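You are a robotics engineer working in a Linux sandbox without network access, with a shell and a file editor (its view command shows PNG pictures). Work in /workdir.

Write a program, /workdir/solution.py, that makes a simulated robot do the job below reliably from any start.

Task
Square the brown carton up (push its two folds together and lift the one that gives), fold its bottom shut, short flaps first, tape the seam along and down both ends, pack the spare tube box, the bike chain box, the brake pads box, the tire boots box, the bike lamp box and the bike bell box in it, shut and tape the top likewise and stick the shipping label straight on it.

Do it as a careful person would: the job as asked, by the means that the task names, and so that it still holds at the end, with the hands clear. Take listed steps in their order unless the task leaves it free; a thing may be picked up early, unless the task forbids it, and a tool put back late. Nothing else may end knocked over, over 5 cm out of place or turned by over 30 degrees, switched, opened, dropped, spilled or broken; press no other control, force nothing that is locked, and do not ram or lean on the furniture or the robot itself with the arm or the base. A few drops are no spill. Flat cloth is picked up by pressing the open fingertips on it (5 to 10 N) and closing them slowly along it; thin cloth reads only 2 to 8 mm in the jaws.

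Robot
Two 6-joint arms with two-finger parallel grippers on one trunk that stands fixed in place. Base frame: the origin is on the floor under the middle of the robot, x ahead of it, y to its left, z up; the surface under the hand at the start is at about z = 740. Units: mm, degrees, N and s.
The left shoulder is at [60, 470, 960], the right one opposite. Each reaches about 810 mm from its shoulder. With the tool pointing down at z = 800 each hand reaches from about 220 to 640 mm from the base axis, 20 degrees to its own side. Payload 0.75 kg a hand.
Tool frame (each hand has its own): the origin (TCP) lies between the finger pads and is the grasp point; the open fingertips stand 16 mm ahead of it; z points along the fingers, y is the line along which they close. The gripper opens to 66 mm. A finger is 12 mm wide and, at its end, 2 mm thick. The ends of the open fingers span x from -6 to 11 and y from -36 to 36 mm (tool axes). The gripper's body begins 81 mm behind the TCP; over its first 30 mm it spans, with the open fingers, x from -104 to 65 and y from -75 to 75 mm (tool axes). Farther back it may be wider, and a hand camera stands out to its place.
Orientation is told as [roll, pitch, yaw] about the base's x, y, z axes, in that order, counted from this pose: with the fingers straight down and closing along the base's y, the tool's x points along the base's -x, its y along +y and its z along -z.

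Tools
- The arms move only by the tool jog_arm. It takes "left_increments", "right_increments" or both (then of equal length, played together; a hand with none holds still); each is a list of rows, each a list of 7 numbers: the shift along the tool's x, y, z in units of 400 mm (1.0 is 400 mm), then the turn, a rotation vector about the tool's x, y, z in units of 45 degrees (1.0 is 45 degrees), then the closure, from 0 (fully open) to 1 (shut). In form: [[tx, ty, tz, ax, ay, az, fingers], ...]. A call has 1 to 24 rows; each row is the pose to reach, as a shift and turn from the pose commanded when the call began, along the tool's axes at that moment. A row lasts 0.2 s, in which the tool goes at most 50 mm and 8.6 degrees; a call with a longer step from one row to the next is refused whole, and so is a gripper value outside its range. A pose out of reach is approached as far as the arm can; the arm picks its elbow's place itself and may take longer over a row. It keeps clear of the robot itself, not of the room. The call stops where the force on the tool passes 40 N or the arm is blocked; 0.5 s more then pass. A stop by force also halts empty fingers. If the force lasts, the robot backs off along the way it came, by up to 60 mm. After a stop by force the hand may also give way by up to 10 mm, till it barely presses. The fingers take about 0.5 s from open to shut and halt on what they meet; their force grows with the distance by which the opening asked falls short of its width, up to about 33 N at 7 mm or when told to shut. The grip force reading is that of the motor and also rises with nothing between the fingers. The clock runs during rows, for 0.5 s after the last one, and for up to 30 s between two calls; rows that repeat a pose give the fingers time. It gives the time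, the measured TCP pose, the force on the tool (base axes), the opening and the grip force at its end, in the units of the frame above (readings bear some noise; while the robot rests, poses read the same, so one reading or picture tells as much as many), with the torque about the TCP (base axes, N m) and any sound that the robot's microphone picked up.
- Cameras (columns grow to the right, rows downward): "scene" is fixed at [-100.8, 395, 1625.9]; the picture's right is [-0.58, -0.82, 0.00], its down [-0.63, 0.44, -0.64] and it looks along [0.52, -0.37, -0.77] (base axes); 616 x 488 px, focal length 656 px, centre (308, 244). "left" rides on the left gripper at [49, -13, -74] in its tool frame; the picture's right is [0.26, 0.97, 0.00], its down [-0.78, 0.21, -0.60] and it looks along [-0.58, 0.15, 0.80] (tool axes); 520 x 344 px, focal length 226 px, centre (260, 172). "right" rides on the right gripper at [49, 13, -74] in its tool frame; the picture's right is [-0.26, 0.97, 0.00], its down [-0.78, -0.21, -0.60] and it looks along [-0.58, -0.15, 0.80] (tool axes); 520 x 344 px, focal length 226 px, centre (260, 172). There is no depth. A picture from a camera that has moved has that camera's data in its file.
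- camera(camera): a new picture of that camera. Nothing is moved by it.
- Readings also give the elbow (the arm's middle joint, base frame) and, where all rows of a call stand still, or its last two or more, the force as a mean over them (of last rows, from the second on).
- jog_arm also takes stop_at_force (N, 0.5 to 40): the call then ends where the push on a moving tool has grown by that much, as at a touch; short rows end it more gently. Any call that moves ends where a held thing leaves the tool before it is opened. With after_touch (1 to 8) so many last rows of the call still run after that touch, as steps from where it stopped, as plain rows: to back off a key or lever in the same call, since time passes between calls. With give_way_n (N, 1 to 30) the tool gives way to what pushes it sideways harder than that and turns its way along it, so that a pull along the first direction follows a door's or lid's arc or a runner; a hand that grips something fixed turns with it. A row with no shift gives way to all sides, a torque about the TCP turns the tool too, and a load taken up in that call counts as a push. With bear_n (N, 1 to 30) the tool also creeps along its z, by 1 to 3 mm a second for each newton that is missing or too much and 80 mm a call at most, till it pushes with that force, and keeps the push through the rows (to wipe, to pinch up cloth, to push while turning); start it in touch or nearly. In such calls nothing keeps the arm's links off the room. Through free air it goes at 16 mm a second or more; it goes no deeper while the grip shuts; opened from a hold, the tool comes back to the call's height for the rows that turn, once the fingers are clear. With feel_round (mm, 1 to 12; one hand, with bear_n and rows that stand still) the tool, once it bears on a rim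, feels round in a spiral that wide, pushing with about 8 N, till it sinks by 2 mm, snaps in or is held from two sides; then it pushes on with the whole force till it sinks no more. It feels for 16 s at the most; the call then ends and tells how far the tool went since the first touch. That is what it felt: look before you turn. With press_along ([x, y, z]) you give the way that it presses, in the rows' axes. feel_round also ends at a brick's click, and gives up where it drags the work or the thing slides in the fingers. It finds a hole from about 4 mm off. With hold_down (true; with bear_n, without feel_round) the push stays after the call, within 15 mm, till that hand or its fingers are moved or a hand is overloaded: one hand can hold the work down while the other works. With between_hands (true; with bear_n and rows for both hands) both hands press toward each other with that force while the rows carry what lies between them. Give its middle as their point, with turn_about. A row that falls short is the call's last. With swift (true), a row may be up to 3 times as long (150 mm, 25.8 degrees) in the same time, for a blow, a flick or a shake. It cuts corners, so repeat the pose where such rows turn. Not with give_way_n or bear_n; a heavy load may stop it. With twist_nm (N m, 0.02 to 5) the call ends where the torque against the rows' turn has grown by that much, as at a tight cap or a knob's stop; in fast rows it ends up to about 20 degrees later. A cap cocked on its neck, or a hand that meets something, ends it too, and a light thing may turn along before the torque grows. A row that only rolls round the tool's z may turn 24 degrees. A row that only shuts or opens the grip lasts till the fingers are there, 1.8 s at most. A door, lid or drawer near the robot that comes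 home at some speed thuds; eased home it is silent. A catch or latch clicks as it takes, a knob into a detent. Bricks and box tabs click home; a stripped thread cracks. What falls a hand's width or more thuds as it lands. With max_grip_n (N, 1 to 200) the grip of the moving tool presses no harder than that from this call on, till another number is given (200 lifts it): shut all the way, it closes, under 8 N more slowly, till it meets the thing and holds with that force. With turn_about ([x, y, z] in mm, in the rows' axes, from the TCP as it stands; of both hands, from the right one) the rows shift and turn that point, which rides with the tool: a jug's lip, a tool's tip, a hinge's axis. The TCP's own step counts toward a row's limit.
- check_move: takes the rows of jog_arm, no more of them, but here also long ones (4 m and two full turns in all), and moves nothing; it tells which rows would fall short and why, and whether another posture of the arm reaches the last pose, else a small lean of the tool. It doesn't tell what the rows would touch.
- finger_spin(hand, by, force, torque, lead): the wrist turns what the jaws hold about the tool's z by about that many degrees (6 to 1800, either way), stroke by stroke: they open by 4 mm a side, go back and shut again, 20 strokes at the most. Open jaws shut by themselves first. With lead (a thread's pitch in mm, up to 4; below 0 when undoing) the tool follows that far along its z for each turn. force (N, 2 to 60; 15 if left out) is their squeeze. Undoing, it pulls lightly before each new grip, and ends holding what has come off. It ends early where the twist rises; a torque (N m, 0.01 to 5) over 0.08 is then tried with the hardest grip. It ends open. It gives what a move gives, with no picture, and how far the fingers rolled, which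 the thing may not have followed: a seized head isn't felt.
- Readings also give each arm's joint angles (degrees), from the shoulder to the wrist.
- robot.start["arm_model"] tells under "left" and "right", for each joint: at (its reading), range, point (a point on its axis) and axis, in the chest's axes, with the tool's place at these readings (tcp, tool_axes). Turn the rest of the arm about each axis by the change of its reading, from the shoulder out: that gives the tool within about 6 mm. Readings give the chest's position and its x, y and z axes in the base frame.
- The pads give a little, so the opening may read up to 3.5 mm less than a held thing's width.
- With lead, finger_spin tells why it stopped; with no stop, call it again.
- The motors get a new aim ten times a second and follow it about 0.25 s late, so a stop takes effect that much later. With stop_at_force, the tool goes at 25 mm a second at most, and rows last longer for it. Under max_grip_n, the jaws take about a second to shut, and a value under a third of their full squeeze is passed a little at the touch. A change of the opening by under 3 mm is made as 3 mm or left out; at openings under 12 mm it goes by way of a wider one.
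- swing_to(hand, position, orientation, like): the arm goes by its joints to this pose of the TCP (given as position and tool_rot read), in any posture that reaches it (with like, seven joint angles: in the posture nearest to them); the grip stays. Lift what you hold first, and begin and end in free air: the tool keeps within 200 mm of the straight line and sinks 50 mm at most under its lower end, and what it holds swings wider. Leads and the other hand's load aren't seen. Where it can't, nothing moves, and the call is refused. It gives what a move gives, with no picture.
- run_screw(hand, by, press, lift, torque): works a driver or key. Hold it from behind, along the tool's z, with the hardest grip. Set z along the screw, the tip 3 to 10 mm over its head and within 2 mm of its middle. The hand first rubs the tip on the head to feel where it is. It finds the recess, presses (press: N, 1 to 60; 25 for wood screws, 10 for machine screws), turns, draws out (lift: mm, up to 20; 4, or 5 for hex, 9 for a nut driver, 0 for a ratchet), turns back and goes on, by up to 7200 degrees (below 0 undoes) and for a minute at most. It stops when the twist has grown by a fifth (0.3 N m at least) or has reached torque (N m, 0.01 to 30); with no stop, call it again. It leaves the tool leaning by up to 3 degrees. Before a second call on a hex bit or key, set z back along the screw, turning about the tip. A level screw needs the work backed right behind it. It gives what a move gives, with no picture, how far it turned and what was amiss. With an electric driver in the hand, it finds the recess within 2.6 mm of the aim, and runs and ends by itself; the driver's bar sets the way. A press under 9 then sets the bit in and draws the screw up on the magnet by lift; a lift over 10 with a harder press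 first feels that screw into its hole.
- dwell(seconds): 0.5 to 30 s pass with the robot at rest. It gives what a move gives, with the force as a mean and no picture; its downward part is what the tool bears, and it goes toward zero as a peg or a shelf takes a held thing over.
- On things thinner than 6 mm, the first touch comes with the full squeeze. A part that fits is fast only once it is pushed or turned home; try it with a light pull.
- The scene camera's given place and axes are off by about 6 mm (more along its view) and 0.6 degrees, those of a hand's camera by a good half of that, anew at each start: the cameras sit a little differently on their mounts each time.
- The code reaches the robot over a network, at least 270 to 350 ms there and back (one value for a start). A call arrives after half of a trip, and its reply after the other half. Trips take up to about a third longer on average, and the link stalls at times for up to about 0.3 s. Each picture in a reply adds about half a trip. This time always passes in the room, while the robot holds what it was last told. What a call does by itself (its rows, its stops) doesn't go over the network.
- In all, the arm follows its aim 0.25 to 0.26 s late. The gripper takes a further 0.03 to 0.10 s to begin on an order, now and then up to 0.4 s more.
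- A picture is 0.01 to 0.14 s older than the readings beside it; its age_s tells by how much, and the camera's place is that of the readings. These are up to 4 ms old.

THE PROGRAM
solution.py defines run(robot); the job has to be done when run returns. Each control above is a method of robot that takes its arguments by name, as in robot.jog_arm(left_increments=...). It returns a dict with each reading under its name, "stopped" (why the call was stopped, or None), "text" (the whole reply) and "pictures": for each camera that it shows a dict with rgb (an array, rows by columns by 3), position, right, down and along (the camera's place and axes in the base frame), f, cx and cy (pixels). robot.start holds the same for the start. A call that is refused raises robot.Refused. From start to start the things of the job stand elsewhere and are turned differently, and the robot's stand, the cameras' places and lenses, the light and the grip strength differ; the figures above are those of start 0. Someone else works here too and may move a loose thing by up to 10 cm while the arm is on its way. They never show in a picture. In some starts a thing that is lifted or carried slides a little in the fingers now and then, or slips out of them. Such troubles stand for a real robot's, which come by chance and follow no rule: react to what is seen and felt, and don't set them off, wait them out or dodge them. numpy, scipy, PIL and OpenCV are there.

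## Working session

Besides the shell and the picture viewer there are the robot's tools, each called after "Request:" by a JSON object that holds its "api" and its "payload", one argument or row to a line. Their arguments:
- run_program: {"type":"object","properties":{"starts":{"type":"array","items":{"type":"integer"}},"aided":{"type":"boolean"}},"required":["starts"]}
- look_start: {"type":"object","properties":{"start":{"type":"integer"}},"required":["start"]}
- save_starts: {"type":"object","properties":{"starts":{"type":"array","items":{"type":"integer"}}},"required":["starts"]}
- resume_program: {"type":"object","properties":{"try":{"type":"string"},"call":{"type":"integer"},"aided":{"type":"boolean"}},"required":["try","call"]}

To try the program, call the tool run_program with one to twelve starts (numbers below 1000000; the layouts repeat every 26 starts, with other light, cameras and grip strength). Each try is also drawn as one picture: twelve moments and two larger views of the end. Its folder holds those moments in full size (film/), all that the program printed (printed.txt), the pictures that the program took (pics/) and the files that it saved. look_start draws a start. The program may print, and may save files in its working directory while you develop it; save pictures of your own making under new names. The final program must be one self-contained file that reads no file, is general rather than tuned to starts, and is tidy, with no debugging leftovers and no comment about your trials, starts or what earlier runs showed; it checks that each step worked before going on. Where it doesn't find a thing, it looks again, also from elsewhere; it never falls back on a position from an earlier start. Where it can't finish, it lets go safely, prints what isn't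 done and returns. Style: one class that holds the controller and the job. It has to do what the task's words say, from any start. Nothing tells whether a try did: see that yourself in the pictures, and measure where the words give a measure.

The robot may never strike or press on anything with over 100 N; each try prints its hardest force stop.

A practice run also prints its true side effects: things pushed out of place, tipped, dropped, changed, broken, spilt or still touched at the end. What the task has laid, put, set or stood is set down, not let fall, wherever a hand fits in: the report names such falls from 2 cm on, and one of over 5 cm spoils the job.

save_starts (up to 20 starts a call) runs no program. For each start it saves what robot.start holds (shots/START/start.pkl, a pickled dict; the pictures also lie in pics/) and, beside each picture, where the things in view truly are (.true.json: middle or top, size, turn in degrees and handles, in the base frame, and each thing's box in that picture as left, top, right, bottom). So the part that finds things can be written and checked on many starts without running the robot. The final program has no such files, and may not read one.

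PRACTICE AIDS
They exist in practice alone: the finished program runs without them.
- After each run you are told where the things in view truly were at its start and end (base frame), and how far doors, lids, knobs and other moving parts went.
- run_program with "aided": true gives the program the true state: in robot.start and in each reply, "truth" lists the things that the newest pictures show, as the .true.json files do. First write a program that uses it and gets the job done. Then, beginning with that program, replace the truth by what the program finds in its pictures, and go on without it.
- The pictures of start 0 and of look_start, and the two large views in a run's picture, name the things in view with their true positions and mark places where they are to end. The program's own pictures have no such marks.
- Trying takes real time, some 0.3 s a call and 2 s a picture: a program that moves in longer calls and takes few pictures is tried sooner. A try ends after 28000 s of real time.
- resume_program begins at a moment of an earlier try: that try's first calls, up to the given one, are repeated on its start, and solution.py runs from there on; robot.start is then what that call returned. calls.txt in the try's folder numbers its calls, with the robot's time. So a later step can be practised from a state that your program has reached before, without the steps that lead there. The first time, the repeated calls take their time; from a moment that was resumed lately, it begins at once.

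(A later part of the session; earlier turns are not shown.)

```bash
cd /workdir; ls
```

```text
__pycache__
cal.pkl
calfit.py
calfit2.py
ctl.py
dev.py
e_cal.py
e_flap.py
e_gun.py
e_hold.py
e_long.py
e_sag.py
e_shape.py
e_sq.py
e_sq2.py
e_sq3.py
e_sq4.py
e_tape.py
e_turn.py
e_yaw.py
geo.py
kin.py
last.sh
mont.py
ortho.py
pics
runs
sagfit.py
shots
solution.py
start0
stiff.py
t1.py
t2.py
up.py
v
```

```bash
cd /workdir; cat kin.py dev.py ctl.py geo.py
```

```text
import numpy as np
from scipy.spatial.transform import Rotation as Rot
np.set_printoptions(precision=1, suppress=True, linewidth=160)
import math
def cs(a): a=math.radians(a); return math.cos(a),math.sin(a)
def rx(a): c,s=cs(a); return np.array([[1,0,0],[0,c,-s],[0,s,c]])
def ry(a): c,s=cs(a); return np.array([[c,0,s],[0,1,0],[-s,0,c]])
def rz(a): c,s=cs(a); return np.array([[c,-s,0],[s,c,0],[0,0,1]])
DOWN=np.diag([-1.,1.,-1.])
def pose(p,R=np.eye(3)):
    T=np.eye(4); T[:3,:3]=R; T[:3,3]=p; return T
def unit(v):
    v=np.asarray(v,float); return v/np.linalg.norm(v)
def axes(z,x=None,y=None):
    z=unit(z)
    if x is not None:
        y=unit(np.cross(z,x)); return np.c_[np.cross(y,z),y,z]
    x=unit(np.cross(y,z)); return np.c_[x,np.cross(z,x),z]
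def rpy(r): return Rot.from_euler('xyz',r,degrees=True).as_matrix()@DOWN
def fk(side,q,frames=False):
    s=1 if side=='right' else -1
    q=[v for i,v in enumerate(q) if len(q)==6 or i!=2]
    sh=np.array([60,-470*s,960.])
    R1=rz(s*q[0]); R2=R1@ry(q[1]); el=sh+R2@[59.6,0,300]
    R3=R2@ry(q[2]); wr=el+R3@[0,0,300]
    R4=R3@rz(s*q[3]); R5=R4@ry(q[4]); R6=R5@rz(s*q[5])
    T=pose(wr+R6@[0,0,199.7],R6)
    if frames: return T,(sh,el,wr),(R1,R2,R3,R4,R5,R6)
    return T
LIM=np.array([[-175,175],[-104,70],[2,178],[-175,175],[-105,126],[-175,175.]])
def ik(side,T):
    s=1 if side=='right' else -1
    w=T[:3,3]-199.7*T[:3,2]-[60,-470*s,960]
    a=np.degrees(np.arctan2(w[1],w[0])); r=np.hypot(w[0],w[1]); d=np.hypot(r,w[2]); l=np.hypot(59.6,300)
    if d>l+300-1: return []
    o=np.degrees(np.arctan2(59.6,300))
    up=np.degrees(np.arctan2(r,w[2])-np.arccos((l*l+d*d-9e4)/(2*l*d)))
    bend=180-np.degrees(np.arccos((l*l+9e4-d*d)/(2*l*300)))
    q2=up-o; q3=bend+o
    M=(rz(a)@ry(q2+q3)).T@T[:3,:3]
    b=np.degrees(np.arccos(np.clip(M[2,2],-1,1))); p=np.degrees(np.arctan2(M[1,2],M[0,2])); t=np.degrees(np.arctan2(M[2,1],-M[2,0]))
    wrap=lambda x:(x+180)%360-180
    return [np.array([s*a,q2,q3,s*p,b,s*t]),np.array([s*a,q2,q3,wrap(s*p+180),-b,wrap(s*t+180)])]
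def margin(q): return np.min(np.minimum(q-LIM[:,0],LIM[:,1]-q))
if __name__=='__main__':
    import pickle
    for i in range(4):
        d=pickle.load(open(f'shots/{i}/start.pkl','rb'))
        for s in ('left','right'):
            T=fk(s,d[s+'_joint angles']); print(T[:3,3]-d[s+'_position'], np.degrees(Rot.from_matrix(T[:3,:3].T@rpy(d[s+'_tool_rot'])).as_rotvec()), ik(s,T)[0])
import json, pickle, time, os, numpy as np
from kin import *
SIDES=('left','right')
def rotvec(R): return np.degrees(Rot.from_matrix(R).as_rotvec())
def blend(A,B,u):
    return pose(A[:3,3]+u*(B[:3,3]-A[:3,3]),A[:3,:3]@Rot.from_rotvec(u*rotvec(A[:3,:3].T@B[:3,:3]),degrees=True).as_matrix())
class Dev:
    def __init__(s,robot,state=None):
        s.robot=robot; s.r=robot.start; s.n=0; s.truth={}; s.logf=open('log.txt','a'); s.shots=[]
        s.note(robot.start)
        if 'left_position' not in s.r: s.call('dwell',seconds=0.5)
        s.cmd={h:s.at(h) for h in SIDES}; s.grip={h:0. for h in SIDES}
        if state:
            st=pickle.load(open(state,'rb')); s.cmd=st['cmd']; s.grip=st['grip']
    def save(s,name):
        pickle.dump(dict(cmd=s.cmd,grip=s.grip),open(name+'.pkl','wb')); s.log('saved',name,'after call',s.n)
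    def log(s,*a): print(*a,file=s.logf,flush=True)
    def note(s,r):
        if 'left_position' in r: s.r=r
        for t in r.get('truth',[]): s.truth[t['name']]=t
    def call(s,name,**k):
        r=getattr(s.robot,name)(**k); s.n+=1; s.note(r); return r
    def at(s,h): return pose(s.r[h+'_position'],rpy(s.r[h+'_tool_rot']))
    def force(s,h): return np.array(s.r[h+'_wrist_force'])
    def shot(s,cam,tag=''):
        r=s.call('camera',camera=cam); p=r['pictures'][cam]
        pickle.dump(dict(pic=p,r={k:v for k,v in s.r.items() if k not in('pictures','truth')},truth=r.get('truth'),cam=cam,tag=tag,cmd=s.cmd),open('shot_%03d_%s.pkl'%(s.n,cam),'wb'))
        s.log('  shot',s.n,cam,tag); return p
    def angles(s):
        return ' '.join('%s=%d'%(''.join(w[0] if w!='back' else 'k' for w in n.split()[2:]),t['now']) for n,t in sorted(s.truth.items()) if 'now' in t)
    def thing(s,n):
        t=s.truth.get(n); return None if not t else (t['centre'],t.get('yaw'),t.get('tilt'),t.get('foot_top_z'),t.get('handles'))
    def status(s,h):
        A=s.at(h);C=s.cmd[h]
        return '%s p%s e%s r%s F%s T%s gap %.1f gf %.0f q%s'%(h[0],A[:3,3].round(),A[:3,3]-C[:3,3],rotvec(A[:3,:3]@C[:3,:3].T),s.force(h),np.round(np.array(s.r[h+'_ft_torque'])*10,1),s.r[h+'_finger_gap'],s.r[h+'_gripper_force'],np.delete(np.round(s.r[h+'_joint angles']).astype(int),2))
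    def go(s,left=None,right=None,v=35,w=7,gl=None,gr=None,hold=0,tag='',**opt):
        way={h:(list(t) if isinstance(t,list) else [t]) for h,t in (('left',left),('right',right)) if t is not None}
        for h,g in (('left',gl),('right',gr)):
            if g is not None:
                s.grip[h]=g; way.setdefault(h,[s.cmd[h]])
        m=max(len(x) for x in way.values())
        for h in way: way[h]=[s.cmd[h]]+way[h]+[way[h][-1]]*(m-len(way[h]))
        rows={h:[] for h in way}
        for i in range(m):
            n=max(max(np.linalg.norm(x[i+1][:3,3]-x[i][:3,3])/v,np.linalg.norm(rotvec(x[i][:3,:3].T@x[i+1][:3,:3]))/w) for x in way.values())
            n=max(1,int(np.ceil(n-1e-6)))
            for h,x in way.items(): rows[h]+=[blend(x[i],x[i+1],(k+1)/n) for k in range(n)]
        for h in rows: rows[h]+=[rows[h][-1]]*hold
        N=len(next(iter(rows.values())))
        for a in range(0,N,24):
            k={}
            for h in rows:
                I=np.linalg.inv(s.cmd[h]); out=[]
                for T in rows[h][a:a+24]:
                    D=I@T; out.append([*map(float,D[:3,3]/400),*map(float,rotvec(D[:3,:3])/45),float(s.grip[h])])
                k[h+'_increments']=out
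            r=s.call('jog_arm',**k,**opt)
            for h in rows: s.cmd[h]=rows[h][a:a+24][-1]
            s.log('#%d t%.1f %s'%(s.n,r['t'],tag),'STOP '+str(r['stopped']) if r['stopped'] else '',s.extra(r))
            for h in rows: s.log('    ',s.status(h))
            if r['stopped'] or opt.get('bear_n') or opt.get('give_way_n'):
                for h in rows: s.cmd[h]=s.at(h)
            if r['stopped']: break
        return r
    def extra(s,r):
        return {k:v for k,v in r.items() if k not in('stopped','text','t','truth','pictures') and not k.startswith(('left_','right_','chest')) and 'joints allow' not in k} or ''
    def swing(s,h,T,like=None):
        k=dict(hand=h,position=[float(x) for x in T[:3,3]],orientation=[float(x) for x in Rot.from_matrix(T[:3,:3]@DOWN).as_euler('xyz',degrees=True)])
        if like is not None: k['like']=[float(x) for x in np.insert(like,2,0)]
        r=s.call('swing_to',**k); s.cmd[h]=T
        s.log('#%d t%.1f swing'%(s.n,r['t']),r['stopped'] or '',s.extra(r)); s.log('    ',s.status(h)); return r
def shift(T,d): 
    T=T.copy(); T[:3,3]+=d; return T
def turn(T,R,c=None):
    c=T[:3,3] if c is None else np.asarray(c,float)
    return pose(c+R@(T[:3,3]-c),R@T[:3,:3])
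CAM={'left':pose([49,-13,-74],np.array([[0.26,0.97,0],[-0.78,0.21,-0.6],[-0.58,0.15,0.8]]).T),'right':pose([49,13,-74],np.array([[-0.26,0.97,0],[-0.78,-0.21,-0.6],[-0.58,-0.15,0.8]]).T)}
from dev import *
OFFS={21:{'left':[-1.15,-0.16,-0.11,2.59,1.3,3.33],'right':[-1.53,-0.29,0.52,3.99,-0.42,-3.84]},
      22:{'left':[-0.62,0.06,-0.26,-1.25,2.87,-0.75],'right':[-0.26,-0.12,-0.01,-0.72,1.18,2.84]},
      23:{'left':[-0.28,-0.19,0.19,-0.29,0.67,-1.9],'right':[-0.75,0.1,0.14,3.22,-0.68,5.45]}}
GIVE=np.array([0,.14,.12,.9,.55,3]); PLAY=np.array([.15,.72,.4,.25,.27,.25])
UP=np.array([0,0,1.])
def grav(h,q,load=None):
    s=1 if h=='right' else -1
    T,(sh,el,wr),(R1,R2,R3,R4,R5,R6)=fk(h,q,True)
    M=[(0.8,sh+.7*(el-sh),1),(.32,el+.35*(wr-el),2),(.41,el+.85*(wr-el),3),(.12,wr,4),(.7,wr+R6@[-8,0,85],5)]
    if load is not None: M.append((load[0],T[:3,3]+R6@load[1],5))
    ax=[s*UP,R1[:,1],R1[:,1],s*R3[:,2],R4[:,1],s*R5[:,2]]; pt=[sh,sh,el,wr,wr,wr]
    return np.array([sum(m*9.81e-3*(np.cross(c-pt[j],-UP)@ax[j]) for m,c,k in M if k>=j) for j in range(6)])
SOFT=np.array([.87,.25,.2,.8,.3,3])
def torques(h,q,F,at):
    s=1 if h=='right' else -1
    T,(sh,el,wr),(R1,R2,R3,R4,R5,R6)=fk(h,q,True); c=T[:3,3]+R6@at
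    ax=[s*UP,R1[:,1],R1[:,1],s*R3[:,2],R4[:,1],s*R5[:,2]]; pt=[sh,sh,el,wr,wr,wr]
    return np.array([np.cross(c-pt[j],F)@ax[j]*1e-3 for j in range(6)])
class Ctl(Dev):
    def __init__(s,robot,st=21,state=None):
        s.off={h:np.array(OFFS[st][h]) for h in SIDES}
        super().__init__(robot)
        s.load={h:None for h in SIDES}; s.q={h:s.qr(h)+s.off[h] for h in SIDES}; s.dirn={h:np.zeros(6) for h in SIDES}; s.mem={}; s.push={h:np.zeros(3) for h in SIDES}; s.pt={h:TIP for h in SIDES}; s.brief=1
        if state: s.__dict__.update(pickle.load(open(state,'rb')))
    def save(s,name):
        pickle.dump({k:getattr(s,k) for k in('cmd','grip','load','q','dirn','mem','push','pt')},open(name+'.pkl','wb')); s.log('saved',name,'after call',s.n)
    def qr(s,h): return np.delete(s.r[h+'_joint angles'],2)
    def true(s,h): return fk(h,s.qr(h)+s.off[h])
    def aim(s,h): return fk(h,s.q[h])
    def solve(s,h,T,q0):
        c=ik(h,T)
        if not c: raise ValueError('reach %s %s'%(h,T[:3,3]))
        c=[q0+(q-q0+180)%360-180 for q in c]; q=min(c,key=lambda q:np.abs(q-q0).sum())
        if margin(q-s.off[h])<1: raise ValueError('limit %s %s %s'%(h,T[:3,3],q))
        return q
    def order(s,h,q,d,F=None):
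        t=torques(h,q,s.push[h] if F is None else F,s.pt[h])
        if s.load[h]: t=t+torques(h,q,UP*9.81*s.load[h][0],s.load[h][1])
        return fk(h,q-s.off[h]-GIVE*grav(h,q)+PLAY*d+SOFT*t)
    def status(s,h):
        A=s.true(h);C=s.aim(h)
        if getattr(s,'brief',0): return '%s p%s e%s F%s'%(h[0],(A@np.r_[TIP,1])[:3].round().astype(int),(A[:3,3]-C[:3,3]).round().astype(int),s.force(h).round().astype(int))
        return '%s p%s e%s r%s F%s T%s g%.1f/%.0f q%s'%(h[0],A[:3,3].round().astype(int),A[:3,3]-C[:3,3],rotvec(A[:3,:3]@C[:3,:3].T),s.force(h).round().astype(int),np.round(np.array(s.r[h+'_ft_torque'])*10).astype(int),s.r[h+'_finger_gap'],s.r[h+'_gripper_force'],s.qr(h).round().astype(int))
    def extra(s,r):
        e=super().extra(r) or {}; e={k[:30]:str(v)[:90] for k,v in e.items() if not k.startswith('stop')}; return e or ''
    def swing(s,h,T,flip=0):
        q=ik(h,T)[flip]; d=np.clip((q-s.q[h])/.5,-1,1); C=s.order(h,q,d); s.q[h]=q; s.dirn[h]=d
        return super().swing(h,C,q-s.off[h])
    def go(s,left=None,right=None,v=30,w=6,gl=None,gr=None,hold=0,tag='',pl=None,pr=None,n0=1,**opt):
        way={h:(list(t) if isinstance(t,list) else [t]) for h,t in (('left',left),('right',right)) if t is not None}
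        for h,g in (('left',gl),('right',gr)):
            if g is not None:
                s.grip[h]=g; way.setdefault(h,[s.aim(h)])
        old=dict(s.push)
        for h,g in (('left',pl),('right',pr)):
            if g is not None:
                s.push[h]=np.array(g,float)*np.ones(3); way.setdefault(h,[s.aim(h)])
        m=max(len(x) for x in way.values())
        for h in way: way[h]=[s.aim(h)]+way[h]+[way[h][-1]]*(m-len(way[h]))
        rows={h:[] for h in way}
        for i in range(m):
            n=max(max(np.linalg.norm(x[i+1][:3,3]-x[i][:3,3])/v,np.linalg.norm(rotvec(x[i][:3,:3].T@x[i+1][:3,:3]))/w) for x in way.values())
            n=max(n0,int(np.ceil(n-1e-6)))
            for h,x in way.items(): rows[h]+=[blend(x[i],x[i+1],(k+1)/n) for k in range(n)]
        for h in rows:
            q,d=s.q[h],s.dirn[h]; out=[]
            for i,T in enumerate(rows[h]+[rows[h][-1]]*hold):
                n=s.solve(h,T,q); d=np.clip(d+(n-q)/.25,-1,1); q=n; out.append((s.order(h,q,d,old[h]+(s.push[h]-old[h])*min(1,(i+1)/len(rows[h]))),q,d))
            rows[h]=out
        N=len(next(iter(rows.values())))
        for a in range(0,N,24):
            k={}
            for h in rows:
                I=np.linalg.inv(s.cmd[h]); out=[]
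                for T,_,_ in rows[h][a:a+24]:
                    D=I@T; out.append([*map(float,D[:3,3]/400),*map(float,rotvec(D[:3,:3])/45),float(s.grip[h])])
                k[h+'_increments']=out
            r=s.call('jog_arm',**k,**opt)
            for h in rows: s.cmd[h],s.q[h],s.dirn[h]=rows[h][a:a+24][-1]
            s.log('#%d %s'%(s.n,tag),'STOP '+str(r['stopped'])[:90] if r['stopped'] else '',s.extra(r),' | '.join(' '.join(s.status(h).split()) for h in rows))
            if r['stopped']:
                for h in rows: s.cmd[h]=s.at(h); s.q[h]=s.qr(h)+s.off[h]; s.push[h]=np.zeros(3)
                break
        return r
    def see(s,tag='',cam='scene',what=('brown carton',)):
        s.truth={}; s.shot(cam,tag); s.log('     ',s.angles() if 'brown carton' in what else '',*[s.thing(n) for n in what])
inv=np.linalg.inv
def arc(T,axis,ang,c,n=None):
    n=n or max(1,int(np.ceil(abs(ang)/6)))
    return [turn(T,Rot.from_rotvec(unit(axis)*ang*(k+1)/n,degrees=True).as_matrix(),c) for k in range(n)]
ROLLER=np.array([141.5,-50.5,0])
def gun_grasp(alpha,x=-55,dz=0):
    a=np.radians(alpha); return pose([x,-16.5,dz],axes([np.sin(a),0,-np.cos(a)],x=[-1,0,0]))
def gun_at(p,t,n):
    "gun frame with roller centre p, travel t; n: angle in the gun frame of the downward direction"
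    t=unit(t); z=np.cross(t,-UP); a=np.radians(n)
    x=-UP*np.cos(a)+t*np.sin(a); R=np.c_[x,np.cross(z,x),z]
    return pose(np.array(p)-R@ROLLER,R)
def _ortho(T):
    u,_,vt=np.linalg.svd(T[:3,:3]); return pose(T[:3,3],u@vt)
CAM={h:_ortho(T) for h,T in CAM.items()}
def look(h,eye,tgt,up=UP,pitch=0):
    a=unit(np.array(tgt,float)-eye); Rc=axes(a,y=up)@rx(pitch)
    return pose(eye,Rc)@inv(CAM[h])
TIP=np.array([4,0,16.])
def tip_at(p,R,tip=TIP): return pose(np.array(p,float)-R@tip,R)
def chisel(toward,tilt,flip=1):
    "fingers tilt degrees off vertical toward the horizontal direction, closing in that plane"
    toward=unit(toward); a=np.radians(tilt); z=toward*np.sin(a)-UP*np.cos(a)
    return axes(z,x=flip*np.cross(UP,toward))
def fork(toward,tilt,flip=1):
    "likewise, closing level; flip=1: real camera on the underside"
    toward=unit(toward); a=np.radians(tilt); z=toward*np.sin(a)-UP*np.cos(a)
    return axes(z,x=flip*(-toward*np.cos(a)-UP*np.sin(a)))
X,Y=np.eye(3)[:2]
def palm(K,n,p,e,t,flip=1,off=0):
    "open fingertips on the wall of carton K with inward normal n at p; e: closing direction; t: lean about e"
    n=K[:3,:3]@n; e=K[:3,:3]@e; a=np.radians(t)
    z=n*np.cos(a)+np.cross(e,n)*np.sin(a)
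    return tip_at(K[:3,:3]@np.array(p,float)+K[:3,3]-n*(off+5*abs(np.sin(a))),axes(z,y=e*flip))
def carton(d):
    "carton frame from truth: origin mid walls, Y to left wall, Z to top"
    d.truth={}; d.shot('scene'); g=lambda n:np.array(d.truth['brown carton'+n]['centre']) if 'brown carton'+n in d.truth else None
    d.log('     ',d.angles(),*['%s%s'%(n[1:2] or 'f',g(n).astype(int)) for n in ('',' left wall',' right wall',' back wall') if g(n) is not None],d.truth.get('brown carton',{}).get('yaw'),d.truth.get('brown carton',{}).get('tilt'))
from ctl import *
import itertools
def grid(x,y,z,step=8):
    ax=[np.linspace(a,b,max(2,int(abs(b-a)/step)+2)) for a,b in (x,y,z)]
    P=np.array(list(itertools.product(*ax))); on=sum(np.isclose(P[:,i],a[0])|np.isclose(P[:,i],a[-1]) for i,a in enumerate(ax))
    return P[on>=1]
def hand_pts(h,gap=0,tips=True):
    s=1 if h=='right' else -1
    P=[grid((-37,30),(-75,75),(-108,-81)),grid((43,67),(13*s-12,13*s+12),(-97,-73)),grid((-125,-60),(-25,25),(-145,-92)),grid((-35,35),(-30,30),(-200,-108))]
    for z in np.arange(16 if tips else -8,-82,-12):
        k=min(76,16-z)/76
        P.append([[x,g*y,z] for x in (-1-29*k,4-3*k,9+23*k) for y in (gap/2+6.6*k,gap/2+2+32*k) for g in (1,-1)])
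    return np.vstack(P)
def box(c,size,yaw=0,R=None): return (pose(c,rz(yaw) if R is None else R),np.array(size)/2)
def dist(P,b):
    T,hs=b; d=np.abs((P-T[:3,3])@T[:3,:3])-hs
    return (np.linalg.norm(np.maximum(d,0),axis=1)+np.minimum(d.max(1),0)).min()
W21={'table':box([500,0,690],[2000,2000,100]),'platform':box([0,0,735],[350,1200,200]),'boxes':box([430,295,760],[320,170,40]),
 'gun':box([440,-350,767],[310,130,54],10),'feeder':box([505,-500,778],[140,120,76]),'board':box([740,20,850],[70,340,230])}
def arm_pts(h,q,T,gap=0,tips=True):
    _,(sh,el,wr),_=fk(h,q,True)
    return hand_pts(h,gap,tips)@T[:3,:3].T+T[:3,3], np.linspace(el,wr,8)
def check(h,Ts,W=W21,gap=0,tips=True,show=True):
    out=[]
    for flip in (0,1):
        c=ik(h,Ts[0])
        if not c: return print(h,'out of reach at 0')
        q=c[flip]; Q=[];worst={}
        for i,T in enumerate(Ts):
            c=ik(h,T)
            if not c: return print(h,'out of reach at',i)
            q=min([q+(k-q+180)%360-180 for k in c],key=lambda k:np.abs(k-q).sum()); Q.append(q)
            P,A=arm_pts(h,q,T,gap,tips)
            for n,b in W.items(): worst[n]=min(worst.get(n,(99,0)),(int(min(dist(P,b),dist(A,b)-32)),i))
        Q=np.array(Q); m=min(margin(q) for q in Q)
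        if m>0: print(h,flip,'margin %d'%m,'J3min %d'%Q[:,2].min(),'|J5|min %d'%np.abs(Q[:,4]).min(),'step %d'%(np.abs(np.diff(Q,axis=0)).max() if len(Q)>1 else 0),Q[0].astype(int),Q[-1].astype(int),{n:v for n,v in worst.items() if v[0]<30})
def press(K,p,n,x,lean,off=0):
    "shut tips on carton K at p, inward normal n; x: tool x before leaning; lean: vector (deg, carton frame) toward which the tool points"
    lean=np.array(lean,float); R=Rot.from_rotvec(np.cross(n,lean),degrees=True).as_matrix()@axes(n,x=x)
    m=R.T@n; back=5*abs(m[0])+2*abs(m[1])
    return K@tip_at(np.array(p,float)-n*(off+back),R)
def flap_frame(S,side,ang):
    "side: outward direction in S; frame at the hinge: x along flap, z outer normal"
    o=np.array(side,float); long=abs(o[0])>.5; a=np.radians(ang)
    x=UP*np.cos(a)-o*np.sin(a); z=o*np.cos(a)+UP*np.sin(a)
    return S@pose(o*(81.5 if long else 116.5)-UP*(0 if long else 3.5),np.c_[x,np.cross(z,x),z])
def carton_boxes(S,short=0,long=0,solid=False,low=80):
    W={}
    for n,o in (('f',X),('k',-X),('l',Y),('r',-Y)):
        lg=n in 'fk'; a=long if lg else short; hw=116 if lg else 80
        W['w'+n]=(flap_frame(S,o,0)@pose([-(101+low)/2,0,0]),np.array([(101+low)/2,hw,1.5]))
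        if a is not None: W['f'+n]=(flap_frame(S,o,a)@pose([40,0,0]),np.array([40,hw,1.5]))
    return W
def on_flap(S,side,ang,r,R,along=0,off=0):
    F=flap_frame(S,side,ang); n=F[:3,2]; m=R.T@n
    return tip_at((F@[r,along,1.5+off+5*abs(m[0])+2*abs(m[1]),1])[:3],R)
import functools
hand_pts=functools.lru_cache(None)(hand_pts)
def trace(h,Ts,q):
    Q=[]
    for T in Ts:
        c=ik(h,T)
        if not c: return None
        q=min([q+(k-q+180)%360-180 for k in c],key=lambda k:np.abs(k-q).sum()); Q.append(q)
    return np.array(Q)
def kscore(Q):
    step=np.abs(np.diff(Q,axis=0)).max() if len(Q)>1 else 0
    return min(min(margin(q) for q in Q)-5,Q[:,2].min()-20,np.abs(Q[:,4]).min()-8,(40-step))
def best(h,cands,W={},gap=0,tips=False,q0=None,cap=25,show=3,extra=None):
    "cands: {key: path}; returns key, flip"
    out=[]
    for k,Ts in cands.items():
        for flip,q in enumerate(ik(h,Ts[0])):
            if q0 is not None: q=q0
            Q=trace(h,Ts,q)
            if Q is not None: out.append([kscore(Q),k,flip,Q])
            if q0 is not None: break
    out.sort(key=lambda o:-o[0]); res=[]
    for ks,k,flip,Q in out:
        if ks<0 and res or len(res)>=show and min(ks,cap)+1<sorted(r[0] for r in res)[-show]: break
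        worst=(99,'',0)
        for i,(q,T) in enumerate(zip(Q,cands[k])):
            P,A=arm_pts(h,q,T,gap,tips)
            if extra is not None: P=np.vstack([P,extra@T[:3,:3].T+T[:3,3]])
            for n,b in W.items(): worst=min(worst,(min(dist(P,b),dist(A,b)-32),n,i))
        res.append((min(ks,2*worst[0],cap)+ks/100,k,flip,ks,worst,Q))
    res.sort(key=lambda r:-r[0])
    for r in res[:show]*(not os.path.exists("log.txt")): print(h,'score %.0f'%r[0],r[1],'flip',r[2],'kin %.0f'%r[3],'clear %.0f %s %d'%r[4],r[5][0].astype(int),r[5][-1].astype(int))
    return (res[0][1],res[0][2]) if res else print(h,'nothing')
def squeeze(S,o,a,f,depth=40,off=0,lean=47):
    "shut tips on the wall with outward direction o in S, leaning down turned by a"
    o=np.array(o,float); w=-UP*np.cos(np.radians(a))+np.cross(UP,-o)*np.sin(np.radians(a))
    return press(S,o*(83 if abs(o[0])>.5 else 118)-UP*depth,-o,f*np.cross(o,w),w*lean,off)
```

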